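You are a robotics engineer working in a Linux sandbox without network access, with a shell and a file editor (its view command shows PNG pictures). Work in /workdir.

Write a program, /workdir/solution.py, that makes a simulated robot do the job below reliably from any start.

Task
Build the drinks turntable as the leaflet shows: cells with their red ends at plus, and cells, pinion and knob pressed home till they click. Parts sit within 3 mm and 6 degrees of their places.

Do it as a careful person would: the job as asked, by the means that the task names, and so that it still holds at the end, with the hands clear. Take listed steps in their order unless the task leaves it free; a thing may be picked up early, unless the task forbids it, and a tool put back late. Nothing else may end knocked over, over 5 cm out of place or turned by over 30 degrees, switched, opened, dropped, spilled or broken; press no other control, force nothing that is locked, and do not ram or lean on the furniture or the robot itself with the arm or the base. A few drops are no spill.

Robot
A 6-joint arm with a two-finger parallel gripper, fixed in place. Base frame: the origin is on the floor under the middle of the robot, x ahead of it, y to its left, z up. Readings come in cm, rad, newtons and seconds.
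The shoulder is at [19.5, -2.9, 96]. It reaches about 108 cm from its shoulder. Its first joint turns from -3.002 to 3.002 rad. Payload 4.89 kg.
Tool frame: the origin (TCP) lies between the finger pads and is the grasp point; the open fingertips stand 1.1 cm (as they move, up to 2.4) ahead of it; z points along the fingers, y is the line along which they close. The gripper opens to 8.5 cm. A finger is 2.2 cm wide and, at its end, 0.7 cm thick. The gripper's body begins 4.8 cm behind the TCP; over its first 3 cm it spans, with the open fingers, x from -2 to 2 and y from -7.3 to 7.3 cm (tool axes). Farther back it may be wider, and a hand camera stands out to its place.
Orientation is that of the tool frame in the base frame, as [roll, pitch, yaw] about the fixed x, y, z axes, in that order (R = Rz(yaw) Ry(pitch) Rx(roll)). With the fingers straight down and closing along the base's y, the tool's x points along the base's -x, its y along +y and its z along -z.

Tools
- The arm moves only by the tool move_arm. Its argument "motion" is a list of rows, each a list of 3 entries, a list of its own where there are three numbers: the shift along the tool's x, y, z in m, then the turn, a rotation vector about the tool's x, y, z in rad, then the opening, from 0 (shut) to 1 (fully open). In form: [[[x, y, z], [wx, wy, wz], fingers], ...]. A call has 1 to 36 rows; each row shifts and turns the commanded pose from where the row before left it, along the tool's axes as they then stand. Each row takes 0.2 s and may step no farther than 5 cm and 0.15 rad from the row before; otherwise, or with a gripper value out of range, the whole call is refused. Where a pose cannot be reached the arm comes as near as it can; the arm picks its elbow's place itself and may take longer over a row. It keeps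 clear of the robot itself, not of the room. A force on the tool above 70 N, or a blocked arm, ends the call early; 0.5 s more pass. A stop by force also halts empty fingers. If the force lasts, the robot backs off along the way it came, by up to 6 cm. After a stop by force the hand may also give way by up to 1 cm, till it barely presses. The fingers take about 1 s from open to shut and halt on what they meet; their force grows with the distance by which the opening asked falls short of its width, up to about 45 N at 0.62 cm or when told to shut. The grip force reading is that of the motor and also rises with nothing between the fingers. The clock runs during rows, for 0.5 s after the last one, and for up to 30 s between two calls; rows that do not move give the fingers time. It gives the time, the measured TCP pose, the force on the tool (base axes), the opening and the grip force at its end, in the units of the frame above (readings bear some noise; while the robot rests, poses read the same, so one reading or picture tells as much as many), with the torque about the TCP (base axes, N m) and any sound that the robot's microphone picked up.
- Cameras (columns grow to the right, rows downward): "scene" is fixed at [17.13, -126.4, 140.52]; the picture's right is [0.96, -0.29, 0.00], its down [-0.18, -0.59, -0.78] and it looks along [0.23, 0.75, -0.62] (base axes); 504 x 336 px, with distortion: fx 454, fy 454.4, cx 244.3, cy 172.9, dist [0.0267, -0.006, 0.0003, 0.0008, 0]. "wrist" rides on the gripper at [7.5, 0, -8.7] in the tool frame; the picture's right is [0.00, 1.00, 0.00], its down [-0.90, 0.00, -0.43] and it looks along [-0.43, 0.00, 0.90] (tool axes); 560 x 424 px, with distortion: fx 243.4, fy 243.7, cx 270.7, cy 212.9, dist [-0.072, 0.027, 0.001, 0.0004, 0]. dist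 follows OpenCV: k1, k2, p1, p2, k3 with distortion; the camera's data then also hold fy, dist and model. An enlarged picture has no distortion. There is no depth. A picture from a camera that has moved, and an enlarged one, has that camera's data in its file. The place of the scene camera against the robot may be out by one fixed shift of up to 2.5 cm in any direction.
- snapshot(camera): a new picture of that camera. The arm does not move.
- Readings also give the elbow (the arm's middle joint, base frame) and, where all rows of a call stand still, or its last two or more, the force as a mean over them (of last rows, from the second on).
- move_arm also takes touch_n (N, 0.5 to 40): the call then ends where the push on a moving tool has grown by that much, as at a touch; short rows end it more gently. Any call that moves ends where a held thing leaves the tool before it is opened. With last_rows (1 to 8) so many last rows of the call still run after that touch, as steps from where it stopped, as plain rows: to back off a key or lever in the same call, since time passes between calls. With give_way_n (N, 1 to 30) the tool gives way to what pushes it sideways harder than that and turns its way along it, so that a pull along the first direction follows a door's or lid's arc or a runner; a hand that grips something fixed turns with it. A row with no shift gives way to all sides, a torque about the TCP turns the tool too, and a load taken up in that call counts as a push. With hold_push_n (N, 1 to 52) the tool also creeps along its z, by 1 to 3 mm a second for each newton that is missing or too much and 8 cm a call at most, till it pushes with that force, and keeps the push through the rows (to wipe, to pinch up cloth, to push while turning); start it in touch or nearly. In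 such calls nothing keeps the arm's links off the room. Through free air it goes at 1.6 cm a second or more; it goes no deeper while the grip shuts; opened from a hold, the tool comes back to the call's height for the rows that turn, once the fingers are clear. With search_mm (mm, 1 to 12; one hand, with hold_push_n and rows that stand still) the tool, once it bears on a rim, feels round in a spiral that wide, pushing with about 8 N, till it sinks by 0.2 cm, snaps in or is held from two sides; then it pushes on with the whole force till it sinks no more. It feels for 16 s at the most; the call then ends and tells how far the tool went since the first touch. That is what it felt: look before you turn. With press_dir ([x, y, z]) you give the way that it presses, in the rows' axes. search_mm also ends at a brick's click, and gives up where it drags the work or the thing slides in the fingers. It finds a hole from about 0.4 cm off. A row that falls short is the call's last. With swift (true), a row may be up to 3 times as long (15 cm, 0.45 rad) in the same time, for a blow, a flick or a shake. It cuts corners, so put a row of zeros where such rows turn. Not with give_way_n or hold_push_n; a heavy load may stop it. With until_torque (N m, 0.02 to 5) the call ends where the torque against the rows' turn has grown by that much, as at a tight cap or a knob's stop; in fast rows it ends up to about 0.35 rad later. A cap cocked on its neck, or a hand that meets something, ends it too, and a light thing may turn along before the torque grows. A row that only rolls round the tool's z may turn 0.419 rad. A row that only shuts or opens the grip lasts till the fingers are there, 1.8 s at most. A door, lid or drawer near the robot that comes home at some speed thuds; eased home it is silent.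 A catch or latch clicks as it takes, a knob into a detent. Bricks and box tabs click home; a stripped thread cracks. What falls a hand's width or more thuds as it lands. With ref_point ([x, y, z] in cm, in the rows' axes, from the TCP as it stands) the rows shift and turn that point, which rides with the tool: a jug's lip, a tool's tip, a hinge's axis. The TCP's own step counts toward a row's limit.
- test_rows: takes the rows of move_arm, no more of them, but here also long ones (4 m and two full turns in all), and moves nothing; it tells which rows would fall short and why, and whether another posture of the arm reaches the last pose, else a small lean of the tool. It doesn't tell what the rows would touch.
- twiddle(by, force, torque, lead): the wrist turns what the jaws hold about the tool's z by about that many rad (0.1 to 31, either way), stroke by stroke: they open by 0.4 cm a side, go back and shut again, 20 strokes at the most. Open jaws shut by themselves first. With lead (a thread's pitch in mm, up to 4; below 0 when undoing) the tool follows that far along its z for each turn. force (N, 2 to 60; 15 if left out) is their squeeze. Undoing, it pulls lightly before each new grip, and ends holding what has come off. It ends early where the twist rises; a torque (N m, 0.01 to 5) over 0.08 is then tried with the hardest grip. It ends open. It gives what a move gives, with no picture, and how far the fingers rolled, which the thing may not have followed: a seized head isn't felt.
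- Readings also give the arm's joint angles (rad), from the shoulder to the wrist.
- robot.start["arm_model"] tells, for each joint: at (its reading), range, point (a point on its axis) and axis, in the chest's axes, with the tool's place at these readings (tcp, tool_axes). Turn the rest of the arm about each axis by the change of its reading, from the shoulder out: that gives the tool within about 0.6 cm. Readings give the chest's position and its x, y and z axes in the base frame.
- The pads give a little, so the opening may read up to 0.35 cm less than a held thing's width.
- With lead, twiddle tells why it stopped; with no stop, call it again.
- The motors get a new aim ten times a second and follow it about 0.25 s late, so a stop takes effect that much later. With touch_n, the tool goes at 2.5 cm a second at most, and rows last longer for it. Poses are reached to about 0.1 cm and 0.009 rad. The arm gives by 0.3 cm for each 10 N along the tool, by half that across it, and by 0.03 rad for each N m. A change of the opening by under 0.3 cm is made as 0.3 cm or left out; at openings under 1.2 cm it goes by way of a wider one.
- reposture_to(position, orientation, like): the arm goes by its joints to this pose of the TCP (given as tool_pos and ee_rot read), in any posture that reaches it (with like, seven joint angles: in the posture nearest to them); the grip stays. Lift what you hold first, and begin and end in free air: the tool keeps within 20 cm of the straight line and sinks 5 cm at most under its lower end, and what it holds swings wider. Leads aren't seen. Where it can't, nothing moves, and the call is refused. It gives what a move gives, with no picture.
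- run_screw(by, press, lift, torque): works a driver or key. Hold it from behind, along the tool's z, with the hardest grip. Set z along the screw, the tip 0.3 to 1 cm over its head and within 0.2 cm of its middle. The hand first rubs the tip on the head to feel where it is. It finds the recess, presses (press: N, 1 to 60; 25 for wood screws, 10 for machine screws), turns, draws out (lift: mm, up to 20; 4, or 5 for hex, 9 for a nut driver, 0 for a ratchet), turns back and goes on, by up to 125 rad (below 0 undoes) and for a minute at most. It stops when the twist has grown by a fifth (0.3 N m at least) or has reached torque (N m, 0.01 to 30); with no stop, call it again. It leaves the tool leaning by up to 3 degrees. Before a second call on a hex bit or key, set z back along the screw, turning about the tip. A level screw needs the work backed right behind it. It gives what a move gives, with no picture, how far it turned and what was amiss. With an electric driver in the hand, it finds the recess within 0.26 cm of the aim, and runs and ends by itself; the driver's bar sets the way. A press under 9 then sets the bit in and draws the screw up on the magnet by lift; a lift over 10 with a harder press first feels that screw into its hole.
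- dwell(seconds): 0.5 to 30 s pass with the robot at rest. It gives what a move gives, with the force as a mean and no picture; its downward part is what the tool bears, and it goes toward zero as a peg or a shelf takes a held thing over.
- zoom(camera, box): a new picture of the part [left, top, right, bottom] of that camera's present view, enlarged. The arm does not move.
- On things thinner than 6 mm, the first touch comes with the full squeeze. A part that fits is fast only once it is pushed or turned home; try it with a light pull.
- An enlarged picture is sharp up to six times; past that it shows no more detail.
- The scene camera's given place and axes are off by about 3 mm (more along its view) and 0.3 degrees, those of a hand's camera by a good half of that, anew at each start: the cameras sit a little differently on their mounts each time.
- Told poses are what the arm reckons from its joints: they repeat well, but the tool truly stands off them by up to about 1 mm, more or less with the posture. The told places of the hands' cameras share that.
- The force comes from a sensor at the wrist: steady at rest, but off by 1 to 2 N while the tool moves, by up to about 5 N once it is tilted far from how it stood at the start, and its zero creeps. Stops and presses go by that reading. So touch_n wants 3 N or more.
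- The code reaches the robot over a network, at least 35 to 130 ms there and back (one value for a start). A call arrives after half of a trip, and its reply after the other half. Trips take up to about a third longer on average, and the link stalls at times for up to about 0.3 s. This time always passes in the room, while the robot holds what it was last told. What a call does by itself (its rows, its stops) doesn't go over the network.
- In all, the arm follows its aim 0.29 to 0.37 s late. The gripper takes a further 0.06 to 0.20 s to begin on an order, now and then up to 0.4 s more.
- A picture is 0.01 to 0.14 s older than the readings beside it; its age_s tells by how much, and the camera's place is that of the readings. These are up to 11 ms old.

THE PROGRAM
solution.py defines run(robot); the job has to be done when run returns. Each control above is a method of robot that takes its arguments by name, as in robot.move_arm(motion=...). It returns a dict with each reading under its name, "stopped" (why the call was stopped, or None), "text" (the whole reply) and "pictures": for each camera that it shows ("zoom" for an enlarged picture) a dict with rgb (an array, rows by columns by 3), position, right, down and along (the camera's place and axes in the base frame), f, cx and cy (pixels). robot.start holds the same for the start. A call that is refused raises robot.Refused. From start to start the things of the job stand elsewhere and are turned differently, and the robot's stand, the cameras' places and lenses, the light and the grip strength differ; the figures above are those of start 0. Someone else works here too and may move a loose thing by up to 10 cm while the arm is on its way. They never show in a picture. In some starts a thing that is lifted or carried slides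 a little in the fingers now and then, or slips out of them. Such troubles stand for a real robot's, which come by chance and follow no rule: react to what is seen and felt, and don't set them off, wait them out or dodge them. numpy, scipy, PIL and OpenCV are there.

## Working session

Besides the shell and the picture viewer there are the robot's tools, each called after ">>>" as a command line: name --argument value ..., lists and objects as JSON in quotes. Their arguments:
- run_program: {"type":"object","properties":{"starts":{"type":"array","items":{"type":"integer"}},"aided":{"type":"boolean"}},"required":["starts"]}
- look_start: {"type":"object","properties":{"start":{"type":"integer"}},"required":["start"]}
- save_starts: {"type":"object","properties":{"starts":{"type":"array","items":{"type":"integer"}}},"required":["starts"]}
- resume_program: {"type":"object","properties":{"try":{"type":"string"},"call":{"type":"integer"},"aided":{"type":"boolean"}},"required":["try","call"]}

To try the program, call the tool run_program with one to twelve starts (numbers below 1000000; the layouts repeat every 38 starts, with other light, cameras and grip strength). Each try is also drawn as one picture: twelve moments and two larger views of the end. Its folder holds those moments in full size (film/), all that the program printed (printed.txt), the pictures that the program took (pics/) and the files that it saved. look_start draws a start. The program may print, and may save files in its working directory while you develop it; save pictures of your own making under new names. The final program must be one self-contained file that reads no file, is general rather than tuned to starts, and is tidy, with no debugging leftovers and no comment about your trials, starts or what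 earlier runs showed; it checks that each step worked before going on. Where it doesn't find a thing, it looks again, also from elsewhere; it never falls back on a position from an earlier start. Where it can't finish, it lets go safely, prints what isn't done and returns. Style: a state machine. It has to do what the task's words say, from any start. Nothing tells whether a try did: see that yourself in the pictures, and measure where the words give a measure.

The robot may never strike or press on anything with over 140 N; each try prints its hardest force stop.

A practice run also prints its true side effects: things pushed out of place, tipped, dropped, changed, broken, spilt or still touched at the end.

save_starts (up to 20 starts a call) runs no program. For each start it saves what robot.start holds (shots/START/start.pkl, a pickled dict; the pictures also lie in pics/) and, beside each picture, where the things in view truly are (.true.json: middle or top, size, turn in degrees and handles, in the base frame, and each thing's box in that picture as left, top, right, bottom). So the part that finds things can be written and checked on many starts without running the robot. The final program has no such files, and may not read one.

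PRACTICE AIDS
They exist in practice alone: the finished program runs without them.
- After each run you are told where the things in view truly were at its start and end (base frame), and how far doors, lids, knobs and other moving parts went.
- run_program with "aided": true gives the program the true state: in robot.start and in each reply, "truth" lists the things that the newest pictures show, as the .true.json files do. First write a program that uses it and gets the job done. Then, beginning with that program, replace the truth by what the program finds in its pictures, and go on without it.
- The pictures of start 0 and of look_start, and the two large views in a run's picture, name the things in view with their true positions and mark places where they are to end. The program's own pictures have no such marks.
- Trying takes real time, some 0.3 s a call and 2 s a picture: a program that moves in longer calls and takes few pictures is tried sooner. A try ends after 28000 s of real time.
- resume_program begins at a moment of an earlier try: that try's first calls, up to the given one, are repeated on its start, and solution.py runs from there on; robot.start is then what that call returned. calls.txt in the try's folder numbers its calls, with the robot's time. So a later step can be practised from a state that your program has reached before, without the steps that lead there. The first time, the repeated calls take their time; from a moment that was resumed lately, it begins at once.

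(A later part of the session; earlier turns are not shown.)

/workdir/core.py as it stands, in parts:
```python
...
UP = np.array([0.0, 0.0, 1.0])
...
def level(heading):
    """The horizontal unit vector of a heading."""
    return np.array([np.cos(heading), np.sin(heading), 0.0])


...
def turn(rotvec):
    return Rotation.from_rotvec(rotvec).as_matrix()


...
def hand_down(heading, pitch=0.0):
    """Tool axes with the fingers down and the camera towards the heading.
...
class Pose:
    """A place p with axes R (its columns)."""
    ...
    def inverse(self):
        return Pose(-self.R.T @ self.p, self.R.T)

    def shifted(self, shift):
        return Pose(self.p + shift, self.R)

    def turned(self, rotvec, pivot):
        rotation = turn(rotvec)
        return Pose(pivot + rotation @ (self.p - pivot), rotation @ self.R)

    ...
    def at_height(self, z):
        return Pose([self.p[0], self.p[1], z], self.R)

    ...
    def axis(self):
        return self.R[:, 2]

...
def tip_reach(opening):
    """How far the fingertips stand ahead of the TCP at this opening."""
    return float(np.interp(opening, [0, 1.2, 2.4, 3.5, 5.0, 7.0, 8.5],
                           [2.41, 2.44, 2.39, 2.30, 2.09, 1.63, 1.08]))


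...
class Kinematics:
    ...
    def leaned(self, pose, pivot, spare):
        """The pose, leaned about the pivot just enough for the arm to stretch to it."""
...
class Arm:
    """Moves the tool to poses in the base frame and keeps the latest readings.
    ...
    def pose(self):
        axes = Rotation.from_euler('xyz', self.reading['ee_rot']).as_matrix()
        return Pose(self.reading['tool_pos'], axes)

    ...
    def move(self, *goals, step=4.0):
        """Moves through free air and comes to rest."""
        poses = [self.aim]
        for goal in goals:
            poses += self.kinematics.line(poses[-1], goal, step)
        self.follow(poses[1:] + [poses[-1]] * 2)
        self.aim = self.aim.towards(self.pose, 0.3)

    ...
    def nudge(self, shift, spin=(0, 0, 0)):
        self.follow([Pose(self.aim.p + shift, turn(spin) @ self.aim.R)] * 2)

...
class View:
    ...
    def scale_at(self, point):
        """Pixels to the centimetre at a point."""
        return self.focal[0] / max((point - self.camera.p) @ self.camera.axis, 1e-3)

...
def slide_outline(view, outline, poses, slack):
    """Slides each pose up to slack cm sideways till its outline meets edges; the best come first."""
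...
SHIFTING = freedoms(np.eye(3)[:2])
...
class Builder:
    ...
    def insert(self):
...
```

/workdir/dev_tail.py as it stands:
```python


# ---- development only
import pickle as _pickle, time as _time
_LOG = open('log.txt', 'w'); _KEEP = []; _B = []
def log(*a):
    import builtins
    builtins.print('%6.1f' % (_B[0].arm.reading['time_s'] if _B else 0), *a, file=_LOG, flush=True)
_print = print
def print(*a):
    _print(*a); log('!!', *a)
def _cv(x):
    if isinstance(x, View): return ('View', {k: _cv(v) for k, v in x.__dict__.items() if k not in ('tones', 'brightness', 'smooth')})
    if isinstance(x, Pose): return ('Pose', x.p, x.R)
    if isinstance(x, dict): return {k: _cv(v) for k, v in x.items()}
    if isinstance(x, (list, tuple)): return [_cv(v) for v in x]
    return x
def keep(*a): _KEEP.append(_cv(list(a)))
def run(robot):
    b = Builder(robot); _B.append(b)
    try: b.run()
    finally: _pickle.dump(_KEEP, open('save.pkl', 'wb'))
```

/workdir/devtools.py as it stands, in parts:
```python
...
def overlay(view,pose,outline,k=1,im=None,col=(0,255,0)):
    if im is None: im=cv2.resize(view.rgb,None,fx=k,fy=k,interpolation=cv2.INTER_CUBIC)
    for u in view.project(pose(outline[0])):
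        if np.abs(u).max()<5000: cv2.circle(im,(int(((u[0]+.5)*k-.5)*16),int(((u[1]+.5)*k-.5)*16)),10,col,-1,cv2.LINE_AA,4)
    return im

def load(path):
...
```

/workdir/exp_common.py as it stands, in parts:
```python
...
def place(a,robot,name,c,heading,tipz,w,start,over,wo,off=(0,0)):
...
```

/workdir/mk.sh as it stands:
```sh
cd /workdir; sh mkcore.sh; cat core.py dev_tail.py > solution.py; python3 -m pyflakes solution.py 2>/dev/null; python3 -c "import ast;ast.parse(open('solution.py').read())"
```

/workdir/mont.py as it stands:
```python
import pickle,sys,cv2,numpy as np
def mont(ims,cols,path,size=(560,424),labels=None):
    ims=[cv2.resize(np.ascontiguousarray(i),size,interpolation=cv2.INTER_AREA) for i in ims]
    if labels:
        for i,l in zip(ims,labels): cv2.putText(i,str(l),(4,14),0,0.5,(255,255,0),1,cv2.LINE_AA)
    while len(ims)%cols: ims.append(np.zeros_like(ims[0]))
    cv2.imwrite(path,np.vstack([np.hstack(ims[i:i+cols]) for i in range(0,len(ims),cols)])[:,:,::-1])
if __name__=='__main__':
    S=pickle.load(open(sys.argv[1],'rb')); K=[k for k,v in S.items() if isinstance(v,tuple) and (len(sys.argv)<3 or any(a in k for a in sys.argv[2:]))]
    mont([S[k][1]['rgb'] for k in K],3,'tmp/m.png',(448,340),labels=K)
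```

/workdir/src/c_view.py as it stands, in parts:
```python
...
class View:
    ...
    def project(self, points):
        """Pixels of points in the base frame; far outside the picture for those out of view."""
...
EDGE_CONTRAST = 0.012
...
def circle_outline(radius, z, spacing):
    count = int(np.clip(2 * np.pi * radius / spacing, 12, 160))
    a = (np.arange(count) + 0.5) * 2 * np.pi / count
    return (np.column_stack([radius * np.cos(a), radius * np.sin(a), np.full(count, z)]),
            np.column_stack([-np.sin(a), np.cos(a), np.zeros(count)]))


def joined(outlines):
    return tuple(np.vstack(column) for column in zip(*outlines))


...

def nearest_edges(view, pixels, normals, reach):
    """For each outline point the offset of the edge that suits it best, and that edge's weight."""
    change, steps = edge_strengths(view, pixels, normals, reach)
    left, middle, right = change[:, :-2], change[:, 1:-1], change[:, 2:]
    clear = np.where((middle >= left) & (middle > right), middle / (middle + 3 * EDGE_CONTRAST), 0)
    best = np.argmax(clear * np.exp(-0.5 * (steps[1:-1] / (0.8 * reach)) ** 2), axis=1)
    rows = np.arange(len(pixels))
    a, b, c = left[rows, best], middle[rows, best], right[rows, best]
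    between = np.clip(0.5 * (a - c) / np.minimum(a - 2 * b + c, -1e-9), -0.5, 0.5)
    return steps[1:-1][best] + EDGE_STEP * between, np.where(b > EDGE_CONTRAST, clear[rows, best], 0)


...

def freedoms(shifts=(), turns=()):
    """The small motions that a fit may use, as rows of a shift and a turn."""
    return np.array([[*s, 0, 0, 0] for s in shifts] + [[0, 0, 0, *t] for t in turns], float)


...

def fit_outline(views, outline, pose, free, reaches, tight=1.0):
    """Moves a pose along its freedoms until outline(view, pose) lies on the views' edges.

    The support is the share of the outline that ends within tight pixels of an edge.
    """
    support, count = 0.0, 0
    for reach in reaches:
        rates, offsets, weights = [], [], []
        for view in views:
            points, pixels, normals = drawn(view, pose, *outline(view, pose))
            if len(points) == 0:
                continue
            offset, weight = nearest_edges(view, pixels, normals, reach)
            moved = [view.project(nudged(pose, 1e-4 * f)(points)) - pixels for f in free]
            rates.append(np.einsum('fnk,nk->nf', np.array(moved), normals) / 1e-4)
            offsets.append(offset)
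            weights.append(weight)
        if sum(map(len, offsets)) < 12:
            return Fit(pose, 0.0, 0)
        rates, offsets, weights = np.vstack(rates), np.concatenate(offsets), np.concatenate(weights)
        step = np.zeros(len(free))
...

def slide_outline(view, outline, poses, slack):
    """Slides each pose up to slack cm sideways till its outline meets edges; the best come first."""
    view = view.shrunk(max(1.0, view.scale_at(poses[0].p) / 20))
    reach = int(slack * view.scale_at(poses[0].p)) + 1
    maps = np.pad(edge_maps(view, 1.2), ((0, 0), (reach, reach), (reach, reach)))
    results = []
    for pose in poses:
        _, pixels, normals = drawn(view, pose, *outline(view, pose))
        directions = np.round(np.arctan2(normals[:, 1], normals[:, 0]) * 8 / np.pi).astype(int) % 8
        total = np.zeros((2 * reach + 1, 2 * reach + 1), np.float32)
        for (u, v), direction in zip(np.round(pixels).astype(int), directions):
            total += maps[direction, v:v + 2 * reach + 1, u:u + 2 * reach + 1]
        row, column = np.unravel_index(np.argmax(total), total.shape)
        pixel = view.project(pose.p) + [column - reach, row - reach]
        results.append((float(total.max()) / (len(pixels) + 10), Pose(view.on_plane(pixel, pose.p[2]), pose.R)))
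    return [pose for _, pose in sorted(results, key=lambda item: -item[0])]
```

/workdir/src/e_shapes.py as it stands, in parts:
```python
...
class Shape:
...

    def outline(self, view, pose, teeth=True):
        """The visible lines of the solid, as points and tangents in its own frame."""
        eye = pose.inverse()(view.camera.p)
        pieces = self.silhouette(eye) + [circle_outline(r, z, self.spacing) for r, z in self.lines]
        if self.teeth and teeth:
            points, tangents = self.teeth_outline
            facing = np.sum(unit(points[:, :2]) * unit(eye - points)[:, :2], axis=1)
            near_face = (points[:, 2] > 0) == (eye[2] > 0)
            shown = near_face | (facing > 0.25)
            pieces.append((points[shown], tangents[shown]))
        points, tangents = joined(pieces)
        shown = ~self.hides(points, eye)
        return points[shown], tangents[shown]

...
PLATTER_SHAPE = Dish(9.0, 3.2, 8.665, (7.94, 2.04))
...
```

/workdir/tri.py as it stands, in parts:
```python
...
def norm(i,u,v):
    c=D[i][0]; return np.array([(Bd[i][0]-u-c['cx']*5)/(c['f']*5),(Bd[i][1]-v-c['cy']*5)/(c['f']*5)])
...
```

View /workdir/tmp/m.png

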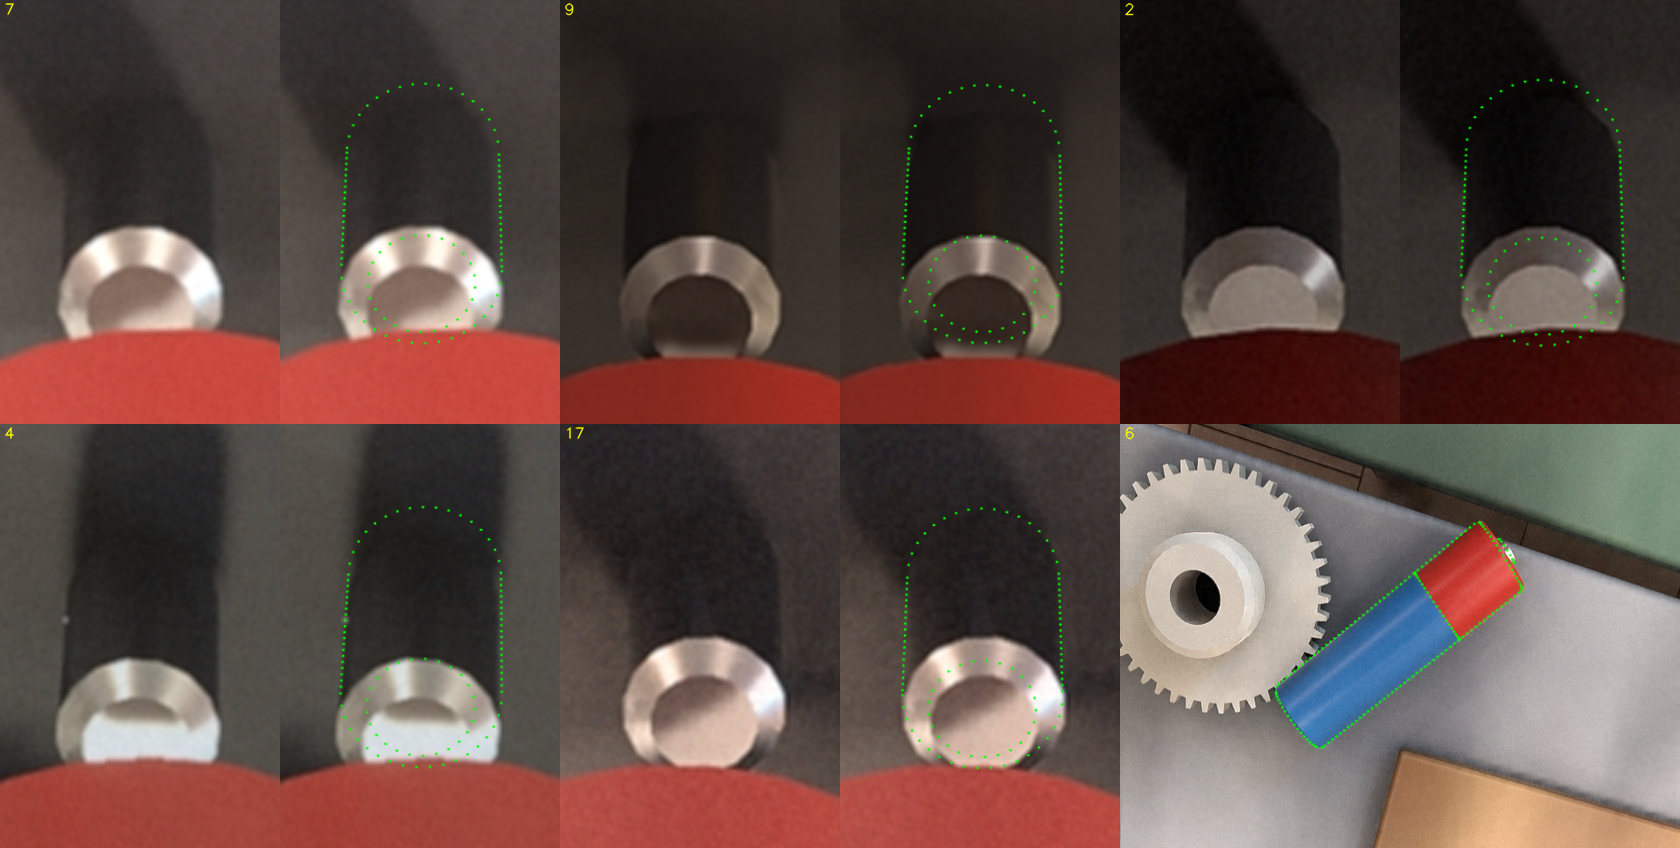

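```bash
cd /workdir; python3 - <<'P'
import re
s=open('src/c_view.py').read()
s=s.replace("def nearest_edges(view, pixels, normals, reach):","def nearest_edges(view, pixels, normals, reach, contrast=EDGE_CONTRAST):")
s=s.replace("middle / (middle + 3 * EDGE_CONTRAST), 0)\n    best","middle / (middle + 3 * contrast), 0)\n    best")
s=s.replace("np.where(b > EDGE_CONTRAST, clear[rows, best], 0)","np.where(b > contrast, clear[rows, best], 0)")
s=s.replace('''def freedoms(shifts=(), turns=()):
    """The small motions that a fit may use, as rows of a shift and a turn."""
    return np.array([[*s, 0, 0, 0] for s in shifts] + [[0, 0, 0, *t] for t in turns], float)''','''def freedoms(shifts=(), turns=(), lever=(0, 0, 0)):
    """The small motions that a fit may use, as rows of a shift and a turn.

    lever: from the point that the turns are about to the pose's place.
    """
    return np.array([[*s, 0, 0, 0] for s in shifts] + [[*np.cross(t, lever), *t] for t in turns], float)''')
s=s.replace("def fit_outline(views, outline, pose, free, reaches, tight=1.0):","def fit_outline(views, outline, pose, free, reaches, tight=1.0, contrast=EDGE_CONTRAST):")
s=s.replace("offset, weight = nearest_edges(view, pixels, normals, reach)","offset, weight = nearest_edges(view, pixels, normals, reach, contrast)")
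open('src/c_view.py','w').write(s)
s=open('src/e_shapes.py').read()
s=s.replace('''    def outline(self, view, pose, teeth=True):
        eye = pose.inverse()(view.camera.p)
        points, tangents = circle_outline(*self.mat, self.spacing)
        at_rim = points + (eye - points) * (self.top - self.mat[1]) / max(eye[2] - self.mat[1], 0.1)
        shown = np.hypot(at_rim[:, 0], at_rim[:, 1]) < self.inner - 0.1
        return joined([super().outline(view, pose), (points[shown], tangents[shown])])
''','''    def mat_outline(self, view, pose):
        eye = pose.inverse()(view.camera.p)
        points, tangents = circle_outline(*self.mat, self.spacing)
        at_rim = points + (eye - points) * (self.top - self.mat[1]) / max(eye[2] - self.mat[1], 0.1)
        shown = np.hypot(at_rim[:, 0], at_rim[:, 1]) < self.inner - 0.1
        return points[shown], tangents[shown]

    def outline(self, view, pose, teeth=True):
        return joined([super().outline(view, pose), self.mat_outline(view, pose)])
''')
open('src/e_shapes.py','w').write(s)
P
sh mk.sh
cat > tmp/v3.py <<'P'
import sys; sys.path.insert(0,'/workdir')
from devtools import *
np.set_printoptions(suppress=True,precision=3,linewidth=150)
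ims=[];lab=[]
S=PLATTER_SHAPE
for s in ('020_start7','020_start9','020_start2','020_start4','020_start17','019_start0'):
    K=load(f'runs/{s}/save.pkl'); first=None
    for k in K:
        if k[0]=='hand' and k[1]=='platter':
            v,p=k[2],k[3]
            if first is None: first=v.tool.inverse()@k[4]
            e=v.tool@first
            pads=v.tool([0,0,tip_reach(.34)-.6]); x,y,z=v.tool.R.T
            e=e.shifted(y*(np.sign(first.p[1])*8.83-first.p[1]))
            free=freedoms([z],[x,y,z],e.p-pads)
            f0=fit_outline([v],S.mat_outline,e,free,[20,12,6,3],1.0,0.06)
            f=fit_outline([v],S.outline,f0.pose,free,[3,3,2,2],1.0)
            f5=fit_outline([v],S.outline,f.pose,freedoms(np.eye(3),[x,y]),[3,2,2],1.0)
            for g in (f0,f,f5):
                h=v.tool.inverse()@g.pose
                print(s[-7:],h.p,h.axis[:2],round(g.support,2),end=' | ')
            print()
P
python3 tmp/v3.py
```

```text
_start7 [0.34  8.725 4.848] [0.005 0.041] 0.89 | _start7 [0.316 8.731 4.871] [0.005 0.039] 0.79 | _start7 [0.313 8.708 4.844] [0.002 0.04 ] 0.8 | 
_start7 [0.34  8.727 4.845] [0.005 0.04 ] 0.88 | _start7 [0.325 8.73  4.856] [0.004 0.039] 0.79 | _start7 [0.319 8.693 4.813] [0.    0.041] 0.81 | 
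_start7 [0.341 8.729 4.843] [0.004 0.039] 0.88 | _start7 [0.325 8.735 4.865] [0.002 0.037] 0.79 | _start7 [0.32  8.7   4.822] [-0.    0.04] 0.8 | 
_start7 [0.34  8.73  4.828] [0.004 0.039] 0.89 | _start7 [0.335 8.737 4.849] [0.001 0.036] 0.77 | _start7 [0.324 8.689 4.798] [-0.002  0.039] 0.79 | 
_start9 [0.365 8.768 4.731] [0.016 0.023] 0.84 | _start9 [0.34  8.777 4.765] [0.013 0.019] 0.75 | _start9 [0.327 8.683 4.656] [0.007 0.026] 0.78 | 
_start9 [0.367 8.764 4.743] [0.016 0.024] 0.84 | _start9 [0.344 8.775 4.784] [0.013 0.02 ] 0.78 | _start9 [0.329 8.676 4.667] [0.007 0.027] 0.82 | 
_start9 [0.335 8.864 4.742] [ 0.021 -0.015] 0.65 | _start9 [0.299 8.856 4.734] [ 0.028 -0.012] 0.47 | _start9 [0.293 8.84  4.714] [ 0.031 -0.008] 0.47 | 
_start2 [ 0.054 -8.737  4.793] [ 0.004 -0.036] 0.94 | _start2 [ 0.032 -8.73   4.776] [ 0.    -0.039] 0.88 | _start2 [ 0.027 -8.723  4.773] [ 0.    -0.039] 0.88 | 
_start2 [ 0.003 -8.724  4.828] [ 0.005 -0.041] 0.91 | _start2 [-0.018 -8.721  4.817] [ 0.    -0.042] 0.86 | _start2 [-0.021 -8.702  4.798] [-0.001 -0.043] 0.87 | 
_start4 [-0.274  8.975  4.366] [ 0.069 -0.055] 0.74 | _start4 [-0.282  8.933  4.31 ] [ 0.078 -0.039] 0.38 | _start4 [-0.274  8.917  4.289] [ 0.073 -0.041] 0.34 | 
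_start4 [-0.249  8.967  4.335] [ 0.085 -0.052] 0.68 | _start4 [-0.258  8.933  4.292] [ 0.092 -0.039] 0.37 | _start4 [-0.258  8.977  4.329] [ 0.097 -0.038] 0.39 | 
start17 [-0.281  8.881  4.761] [-0.008 -0.021] 0.64 | start17 [-0.319  8.884  4.785] [-0.006 -0.022] 0.48 | start17 [-0.339  8.916  4.802] [ 0.004 -0.019] 0.51 | 
start17 [-0.333  8.818  4.723] [0.013 0.004] 0.79 | start17 [-0.366  8.813  4.698] [0.006 0.005] 0.52 | start17 [-0.376  8.646  4.535] [0.006 0.024] 0.56 | 
_start0 [0.264 8.759 4.692] [0.011 0.027] 0.89 | _start0 [0.237 8.766 4.719] [0.009 0.024] 0.81 | _start0 [0.236 8.745 4.697] [0.008 0.026] 0.82 | 
_start0 [0.262 8.748 4.73 ] [0.012 0.031] 0.88 | _start0 [0.258 8.746 4.73 ] [0.011 0.032] 0.78 | _start0 [0.258 8.721 4.701] [0.009 0.033] 0.79 | 
```

```bash
cd /workdir; cat > tmp/v3.py <<'P'
import sys,time; sys.path.insert(0,'/workdir')
from devtools import *
np.set_printoptions(suppress=True,precision=3,linewidth=150)
ims=[];lab=[]
S=PLATTER_SHAPE
for s in ('020_start7','020_start9','020_start2','020_start4','020_start17','019_start0'):
    K=load(f'runs/{s}/save.pkl'); first=None
    for k in K:
        if k[0]=='hand' and k[1]=='platter':
            v,p=k[2],k[3]
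            if first is None: first=v.tool.inverse()@k[4]
            e=v.tool@first; t=time.time()
            pads=v.tool([0,0,tip_reach(.34)-.6]); x,y,z=v.tool.R.T
            side=np.sign(first.p[1])
            e=e.shifted(y*(side*8.83-first.p[1]))
            R=[]
            for sag in (0.0,0.035,0.07):
              for yaw in (-.04,0,.04):
                g=e.turned(sag*side*x+yaw*z,pads)
                f0=fit_outline([v],S.mat_outline,g,freedoms([],[x,z],g.p-pads),[12,6],1.0,0.06)
                free=freedoms([z],[x,y,z],g.p-pads)
                f0=fit_outline([v],S.mat_outline,f0.pose,free,[6,3],1.0,0.06)
                f5=fit_outline([v],S.outline,f0.pose,freedoms(np.eye(3),[x,y]),[3,3,2,2],1.0)
                R.append(f5)
            g=max(R,key=lambda f:f.support)
            h=v.tool.inverse()@g.pose
            print(s[-7:],h.p,h.axis[:2],np.round([f.support for f in R],2),round(time.time()-t,2))
            if s in('020_start4','020_start17'): ims.append(overlay(v,g.pose,S.outline(v,g.pose)))
mont(ims,2,'tmp/m.png')
P
python3 tmp/v3.py
```

```text
_start7 [0.316 8.712 4.846] [0.003 0.04 ] [0.61 0.62 0.61 0.8  0.8  0.81 0.81 0.81 0.79] 0.21
_start7 [0.32  8.692 4.812] [0.    0.041] [0.6  0.56 0.48 0.81 0.81 0.81 0.82 0.81 0.81] 0.22
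_start7 [0.321 8.698 4.817] [-0.001  0.04 ] [0.48 0.48 0.5  0.8  0.8  0.8  0.81 0.8  0.8 ] 0.22
_start7 [0.323 8.689 4.798] [-0.002  0.039] [0.56 0.55 0.54 0.79 0.79 0.79 0.79 0.79 0.79] 0.22
_start9 [0.327 8.685 4.659] [0.007 0.026] [0.78 0.79 0.46 0.78 0.78 0.79 0.79 0.79 0.79] 0.24
_start9 [0.33  8.678 4.67 ] [0.006 0.027] [0.82 0.49 0.47 0.82 0.82 0.82 0.82 0.81 0.82] 0.24
_start9 [0.334 8.658 4.694] [0.006 0.031] [0.49 0.49 0.53 0.83 0.83 0.84 0.84 0.84 0.84] 0.23
_start2 [ 0.028 -8.725  4.773] [-0.    -0.039] [0.57 0.57 0.57 0.88 0.87 0.87 0.87 0.87 0.87] 0.22
_start2 [-0.022 -8.703  4.801] [-0.001 -0.043] [0.57 0.58 0.58 0.89 0.89 0.89 0.89 0.89 0.89] 0.22
_start4 [-0.176  8.638  4.925] [-0.001  0.047] [0.55 0.55 0.55 0.87 0.87 0.87 0.87 0.87 0.86] 0.24
_start4 [-0.119  8.621  4.96 ] [-0.001  0.052] [0.54 0.54 0.53 0.9  0.9  0.9  0.89 0.89 0.9 ] 0.24
start17 [-0.303  8.683  4.74 ] [-0.011  0.026] [0.33 0.57 0.56 0.82 0.83 0.83 0.82 0.83 0.83] 0.23
start17 [-0.302  8.643  4.753] [-0.014  0.033] [0.35 0.61 0.61 0.47 0.86 0.86 0.36 0.86 0.86] 0.24
_start0 [0.236 8.745 4.696] [0.008 0.025] [0.82 0.51 0.52 0.82 0.82 0.82 0.82 0.8  0.83] 0.26
_start0 [0.257 8.722 4.703] [0.009 0.033] [0.8  0.54 0.53 0.8  0.8  0.81 0.8  0.79 0.81] 0.24
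```

```bash
cd /workdir; grep -n "^4[5-9][0-9] \|^50[0-9] " runs/020_start7/calls.txt | awk '{printf "%s:%s:%s ",$1,$2,$4}' | cut -c1-1500; cp solution.py tmp/sol_keep.py
cat core.py > solution.py; cat >> solution.py <<'P'

def log(*a): pass
def keep(*a): pass
def run(robot):
    arm=Arm(robot)
    def tr():
        r=robot.snapshot(camera='scene'); T={t['name']:t for t in r['truth']} if isinstance(r['truth'],list) else {t['name']:t for t in r['truth']['things']}
        b=T['turntable base']; y=np.radians(b['yaw']); c=np.array(b['centre'])+2.6*level(y+np.pi/2)
        return c,np.array(T['turntable platter']['centre'])
    c,p=tr(); out=open('log.txt','w')
    print('start',c,p,file=out)
    arm.width=0
    for h in (np.pi*0.6,np.pi*1.6,np.pi*1.1):
        d=level(h)
        R=hand_down(h+np.pi/2 if h<np.pi else h+np.pi/2-np.pi)
        c,p=tr()
        tool=Pose(np.r_[(p+6.8*d)[:2],77.8+2.55+2.41],R)
        tool=arm.kinematics.leaned(tool,tool.p,1.0)
        arm.move(arm.aim.at_height(92),tool.at_height(92),tool)
        z=arm.force
        for k in range(14):
            arm.nudge(d*(0.7 if k==0 else 0.12))
            c,p=tr()
            print(round(h,2),k,((arm.pose.p-c)@d).round(2),(arm.force-z).round(1),'rel',(p-c).round(3),'base',c.round(2),file=out)
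            if np.linalg.norm(arm.force-z)>6: break
        arm.nudge(-0.8*d); c,p=tr(); print('after',(p-c).round(3),file=out)
P
```

```text
450:450:603.5:move_arm 451:451:604.6:move_arm 452:452:605.7:move_arm 453:453:606.9:move_arm 454:454:608.0:move_arm 455:455:609.2:move_arm 456:456:610.4:move_arm 457:457:611.5:move_arm 458:458:612.7:move_arm 459:459:613.8:move_arm 460:460:615.0:move_arm 461:461:617.2:move_arm 462:462:618.8:move_arm 463:463:623.0:move_arm 464:464:623.1:zoom 465:465:625.3:move_arm 466:466:625.4:zoom 467:467:627.9:move_arm 468:468:627.9:zoom 469:469:630.1:move_arm 470:470:630.2:zoom 471:471:633.9:move_arm 472:472:634.0:snapshot 473:473:634.1:zoom 474:474:637.6:move_arm 475:475:637.7:zoom 476:476:638.9:move_arm 477:477:640.0:move_arm 478:478:641.2:move_arm 479:479:642.3:move_arm 480:480:644.9:move_arm 481:481:646.6:move_arm 482:482:648.8:move_arm 483:483:652.7:move_arm 484:484:652.8:zoom 485:485:656.4:move_arm 486:486:656.5:zoom 487:487:660.2:move_arm 488:488:660.3:zoom 489:489:664.0:move_arm 490:490:664.1:zoom 491:491:668.0:move_arm 492:492:668.1:zoom 493:493:671.7:move_arm 494:494:671.8:zoom 495:495:675.6:move_arm 496:496:675.7:zoom 497:497:679.4:move_arm 498:498:679.5:zoom 499:499:683.3:move_arm 500:500:683.4:zoom 501:501:687.0:move_arm 502:502:687.1:zoom 503:503:691.0:move_arm 504:504:691.0:zoom 505:505:694.7:move_arm 506:506:694.8:zoom 507:507:698.5:move_arm 508:508:698.6:zoom 509:509:702.2:move_arm 
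```

>>> resume_program --try "020_start7" --call 470 --aided true

```text
start 7: the program crashed; ended at 650 s after 23 calls; force stops 0; side effects: none; picture: runs/021_start7/film.png
truly, at the start (base frame, cm): turntable base middle [50.4, -71.8, 76.4], turned -96.0 degrees; large gear middle [30.0, -57.0, 75.2], turned 8.0 degrees; blue gear middle [32.9, -67.4, 75.0], turned -127.0 degrees; orange roller middle [42.2, -54.0, 75.5], turned -180.0 degrees; orange roller middle [47.6, -54.0, 75.5], turned 0.0 degrees; orange roller middle [53.4, -54.0, 75.5], turned -180.0 degrees; orange roller middle [59.0, -54.0, 75.5], turned -180.0 degrees; turntable platter middle [42.4, -94.6, 75.6], turned -179.0 degrees; brass pinion middle [35.5, -59.1, 75.0], turned -180.0 degrees; speed knob middle [29.1, -77.3, 75.0], turned -71.0 degrees; battery cell middle [50.9, -41.1, 74.7], turned -13.0 degrees; battery cell middle [59.4, -44.0, 75.2], turned 151.0 degrees; leaflet middle [76.9, -15.5, 87.3], turned -90.0 degrees; purple flask middle [59.5, -8.0, 75.3], turned 0.0 degrees; yellow tin middle [59.5, -21.5, 75.3], turned -90.0 degrees; carton right back ear middle [51.5, -9.9, 74.1], turned to 0.0 degrees (shut 90.0, open 0.0)
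truly, at the end (base frame, cm): turntable base middle [50.4, -71.8, 76.4], turned -96.0 degrees; turntable platter middle [52.9, -71.9, 79.4], turned -177.0 degrees; speed knob middle [29.1, -77.3, 75.0], turned -71.0 degrees; leaflet middle [74.8, -79.7, 87.3], turned -89.0 degrees; parts board middle [50.5, -50.0, 74.3], turned -90.0 degrees; snow drawer middle [55.0, -115.5, 76.6], turned -90.0 degrees; snow screen middle [37.2, -115.5, 75.1], turned -90.0 degrees
truly, parts that move: carton right back ear turns from 90 (shut) to 0 (open) degrees: 0 at the start, 0 to 0 on the way, 0 at the end; carton inner wall turns from 90 (shut) to 0 (open) degrees: 0 at the start, 0 to 0 on the way, 0 at the end; carton wall top turns from 90 (shut) to 0 (open) degrees: 0 at the start, 0 to 0 on the way, 0 at the end; carton front wall turns from 90 (shut) to 0 (open) degrees: -0 at the start, -0 to -0 on the way, -0 at the end; carton right front ear turns from 90 (shut) to 0 (open) degrees: 0 at the start, 0 to 0 on the way, 0 at the end; carton left front ear turns from 90 (shut) to 0 (open) degrees: 0 at the start, 0 to 0 on the way, 0 at the end
Traceback (most recent call last):
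  File "solution.py", line 1912, in run
    arm.nudge(d*(0.7 if k==0 else 0.12))
    ~~~~~~~~~^^^^^^^^^^^^^^^^^^^^^^^^^^^
  File "solution.py", line 295, in nudge
    self.follow([Pose(self.aim.p + shift, turn(spin) @ self.aim.R)] * 2)
    ~~~~~~~~~~~^^^^^^^^^^^^^^^^^^^^^^^^^^^^^^^^^^^^^^^^^^^^^^^^^^^^^^^^^
  File "solution.py", line 259, in follow
    raise Setback('the way leads out of the arm\'s reach')
<run_path>.Setback: the way leads out of the arm's reach
```

```bash
cd /workdir; cat runs/021_start7/log.txt
```

```text
start [ 52.98575693 -72.071774    76.4       ] [ 52.8 -72.1  79.4]
1.88 0 7.55 [ 0.5 -0.3 -0.1] rel [-0.186 -0.028  3.   ] base [ 52.99 -72.07  76.4 ]
1.88 1 7.65 [ 0.3 -0.1  0.1] rel [-0.186 -0.028  3.   ] base [ 52.99 -72.07  76.4 ]
1.88 2 7.74 [ 0.7 -1.8  0.4] rel [-0.186  0.072  3.   ] base [ 52.99 -72.07  76.4 ]
1.88 3 7.8 [ 1.4 -3.2  0. ] rel [-0.086  0.172  3.   ] base [ 52.99 -72.07  76.4 ]
1.88 4 7.81 [ 2.2 -6.6 -0.4] rel [-0.086  0.172  3.   ] base [ 52.99 -72.07  76.4 ]
after [-0.086  0.172  3.   ]
5.03 0 7.27 [-0.6  0.3  0. ] rel [-0.086  0.172  3.   ] base [ 52.99 -72.07  76.4 ]
5.03 1 7.41 [-1.   0.3 -0.1] rel [-0.086  0.172  3.   ] base [ 52.99 -72.07  76.4 ]
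5.03 2 7.49 [-0.3 -0.1  0. ] rel [-0.086  0.172  3.   ] base [ 52.99 -72.07  76.4 ]
```

```bash
cd /workdir; cat > tmp/v2.py <<'P'
import sys; sys.path.insert(0,'/workdir')
from devtools import *
np.set_printoptions(suppress=True,precision=3,linewidth=150)
for z1,z2 in ((0.98,1.08),(0.9,1.0),(0.88,1.0),(1.0,1.1)):
  O=joined([circle_outline(0.305,z1,0.04),circle_outline(0.2,z2,0.04)])
  out=lambda *_:O
  print(z1,z2)
  for s in ('020_start7','020_start9','020_start2','020_start4','020_start17','019_start0'):
    K=load(f'runs/{s}/save.pkl')
    fin=[k for k in K if k[0]=='seated' and k[1]=='knob'][-1]
    for k in [k for k in K if k[0]=='confirm' and k[1]=='knob'][-1:]:
            v,p=k[2],k[3]
            g=slide_outline(v,out,[p],0.3)[0]
            sc=v.scale_at(p.p)
            f=fit_outline([v],out,g,SHIFTING,[.05*sc,.03*sc,2,2],1.3)
            print('  ',s[-7:],round(f.support,2),f.count,'vs tab',(f.pose.p-fin[4].p)@v.tool.R,'vs knob',((f.pose.p-fin[3].p)@v.tool.R)[:2], 'vs old',((f.pose.p-p.p)@v.tool.R)[:2])
P
python3 tmp/v2.py
```

```text
0.98 1.08
   _start7 0.33 78 vs tab [0.093 0.049 0.   ] vs knob [-0.014 -0.078] vs old [-0.006  0.054]
   _start9 0.78 78 vs tab [-0.033 -0.047  0.   ] vs knob [-0.029 -0.043] vs old [-0.159 -0.009]
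   _start2 0.55 78 vs tab [0.002 0.083 0.   ] vs knob [0.033 0.047] vs old [-0.057  0.06 ]
   _start4 0.72 78 vs tab [ 0.016 -0.055  0.   ] vs knob [-0.048 -0.045] vs old [-0.158 -0.015]
   start17 0.5 78 vs tab [0.083 0.07  0.   ] vs knob [0.041 0.037] vs old [0.011 0.046]
   _start0 0.32 78 vs tab [ 0.121  0.043 -0.   ] vs knob [0.052 0.036] vs old [0.081 0.033]
0.9 1.0
   _start7 0.29 78 vs tab [0.031 0.04  0.   ] vs knob [-0.075 -0.087] vs old [-0.068  0.045]
   _start9 0.81 78 vs tab [-0.073 -0.048  0.   ] vs knob [-0.069 -0.044] vs old [-0.199 -0.01 ]
   _start2 0.51 78 vs tab [-0.06   0.087  0.   ] vs knob [-0.03  0.05] vs old [-0.119  0.064]
   _start4 0.72 78 vs tab [-0.024 -0.057  0.   ] vs knob [-0.088 -0.046] vs old [-0.198 -0.016]
   start17 0.35 78 vs tab [0.012 0.074 0.   ] vs knob [-0.03   0.041] vs old [-0.06   0.049]
   _start0 0.35 78 vs tab [ 0.076  0.048 -0.   ] vs knob [0.008 0.04 ] vs old [0.036 0.037]
0.88 1.0
   _start7 0.35 78 vs tab [0.036 0.054 0.   ] vs knob [-0.07  -0.073] vs old [-0.063  0.059]
   _start9 0.81 78 vs tab [-0.079 -0.048  0.   ] vs knob [-0.076 -0.044] vs old [-0.205 -0.01 ]
   _start2 0.53 78 vs tab [-0.051  0.081  0.   ] vs knob [-0.02   0.045] vs old [-0.11   0.058]
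   _start4 0.71 78 vs tab [-0.032 -0.057  0.   ] vs knob [-0.096 -0.046] vs old [-0.206 -0.016]
   start17 0.44 78 vs tab [0.003 0.072 0.   ] vs knob [-0.04  0.04] vs old [-0.07   0.048]
   _start0 0.33 78 vs tab [0.065 0.049 0.   ] vs knob [-0.004  0.042] vs old [0.025 0.039]
1.0 1.1
   _start7 0.33 78 vs tab [0.101 0.049 0.   ] vs knob [-0.006 -0.078] vs old [0.002 0.054]
   _start9 0.78 78 vs tab [-0.023 -0.047  0.   ] vs knob [-0.019 -0.043] vs old [-0.149 -0.009]
   _start2 0.49 78 vs tab [-0.007  0.088  0.   ] vs knob [0.023 0.052] vs old [-0.066  0.065]
   _start4 0.72 78 vs tab [ 0.026 -0.055  0.   ] vs knob [-0.039 -0.044] vs old [-0.149 -0.014]
   start17 0.35 78 vs tab [0.066 0.075 0.   ] vs knob [0.023 0.043] vs old [-0.007  0.051]
   _start0 0.28 78 vs tab [ 0.13   0.043 -0.   ] vs knob [0.062 0.036] vs old [0.09  0.032]
```

```bash
cd /workdir; sed -i 's/^def slide_outline(view, outline, poses, slack):/def slide_outline(view, outline, poses, slack):/; s|view = view.shrunk(max(1.0, view.scale_at(poses\[0\].p) / 20))|view = view.shrunk(max(1.0, slack * view.scale_at(poses[0].p) / 20))|' src/c_view.py; sh mk.sh; cat > tmp/v2.py <<'P'
import sys; sys.path.insert(0,'/workdir')
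from devtools import *
np.set_printoptions(suppress=True,precision=3,linewidth=150)
for z1,z2 in ((0.98,1.08),(0.96,1.08)):
  O=joined([circle_outline(0.3,z1,0.04),circle_outline(0.2,z2,0.04)])
  out=lambda *_:O
  print(z1,z2); ims=[]
  for s in ('020_start7','020_start9','020_start2','020_start4','020_start17','019_start0'):
    K=load(f'runs/{s}/save.pkl')
    fin=[k for k in K if k[0]=='seated' and k[1]=='knob'][-1]
    for k in [k for k in K if k[0]=='confirm' and k[1]=='knob'][-1:]:
            v,p=k[2],k[3]
            g=slide_outline(v,out,[fin[4]],0.3)[0]
            sc=v.scale_at(p.p)
            f=fit_outline([v],out,g,SHIFTING,[.04*sc,.03*sc,2,2],1.3)
            print('  ',s[-7:],round(sc),round(f.support,2),f.count,'vs tab',(f.pose.p-fin[4].p)@v.tool.R,'vs knob',((f.pose.p-fin[3].p)@v.tool.R)[:2], 'vs old',((f.pose.p-p.p)@v.tool.R)[:2])
            u=v.project(p.p+1*UP).astype(int); o=overlay(v,f.pose,O,3)
            ims.append(o[max(0,3*u[1]-140):3*u[1]+140,max(0,3*u[0]-140):3*u[0]+140])
mont(ims,6,'tmp/m.png',(280,280))
P
python3 tmp/v2.py
```

```text
0.98 1.08
   _start7 84 0.67 78 vs tab [0.028 0.02  0.   ] vs knob [-0.078 -0.107] vs old [-0.071  0.025]
   _start9 84 0.81 78 vs tab [-0.029 -0.047  0.   ] vs knob [-0.026 -0.043] vs old [-0.156 -0.008]
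   _start2 86 0.86 78 vs tab [-0.052  0.025  0.   ] vs knob [-0.021 -0.011] vs old [-0.111  0.002]
   _start4 85 0.72 78 vs tab [ 0.021 -0.056  0.   ] vs knob [-0.044 -0.045] vs old [-0.154 -0.015]
   start17 84 0.9 78 vs tab [0.015 0.031 0.   ] vs knob [-0.027 -0.001] vs old [-0.057  0.007]
   _start0 84 0.86 78 vs tab [ 0.05   0.011 -0.   ] vs knob [-0.019  0.004] vs old [0.01 0.  ]
0.96 1.08
   _start7 84 0.71 78 vs tab [0.019 0.019 0.   ] vs knob [-0.087 -0.109] vs old [-0.08   0.023]
   _start9 84 0.81 78 vs tab [-0.036 -0.047  0.   ] vs knob [-0.032 -0.043] vs old [-0.162 -0.009]
   _start2 86 0.87 78 vs tab [-0.059  0.025  0.   ] vs knob [-0.029 -0.011] vs old [-0.118  0.002]
   _start4 85 0.72 78 vs tab [ 0.013 -0.056  0.   ] vs knob [-0.052 -0.045] vs old [-0.161 -0.015]
   start17 84 0.9 78 vs tab [0.01 0.03 0.  ] vs knob [-0.033 -0.002] vs old [-0.063  0.006]
   _start0 84 0.83 78 vs tab [ 0.041  0.011 -0.   ] vs knob [-0.027  0.003] vs old [0.001 0.   ]
```

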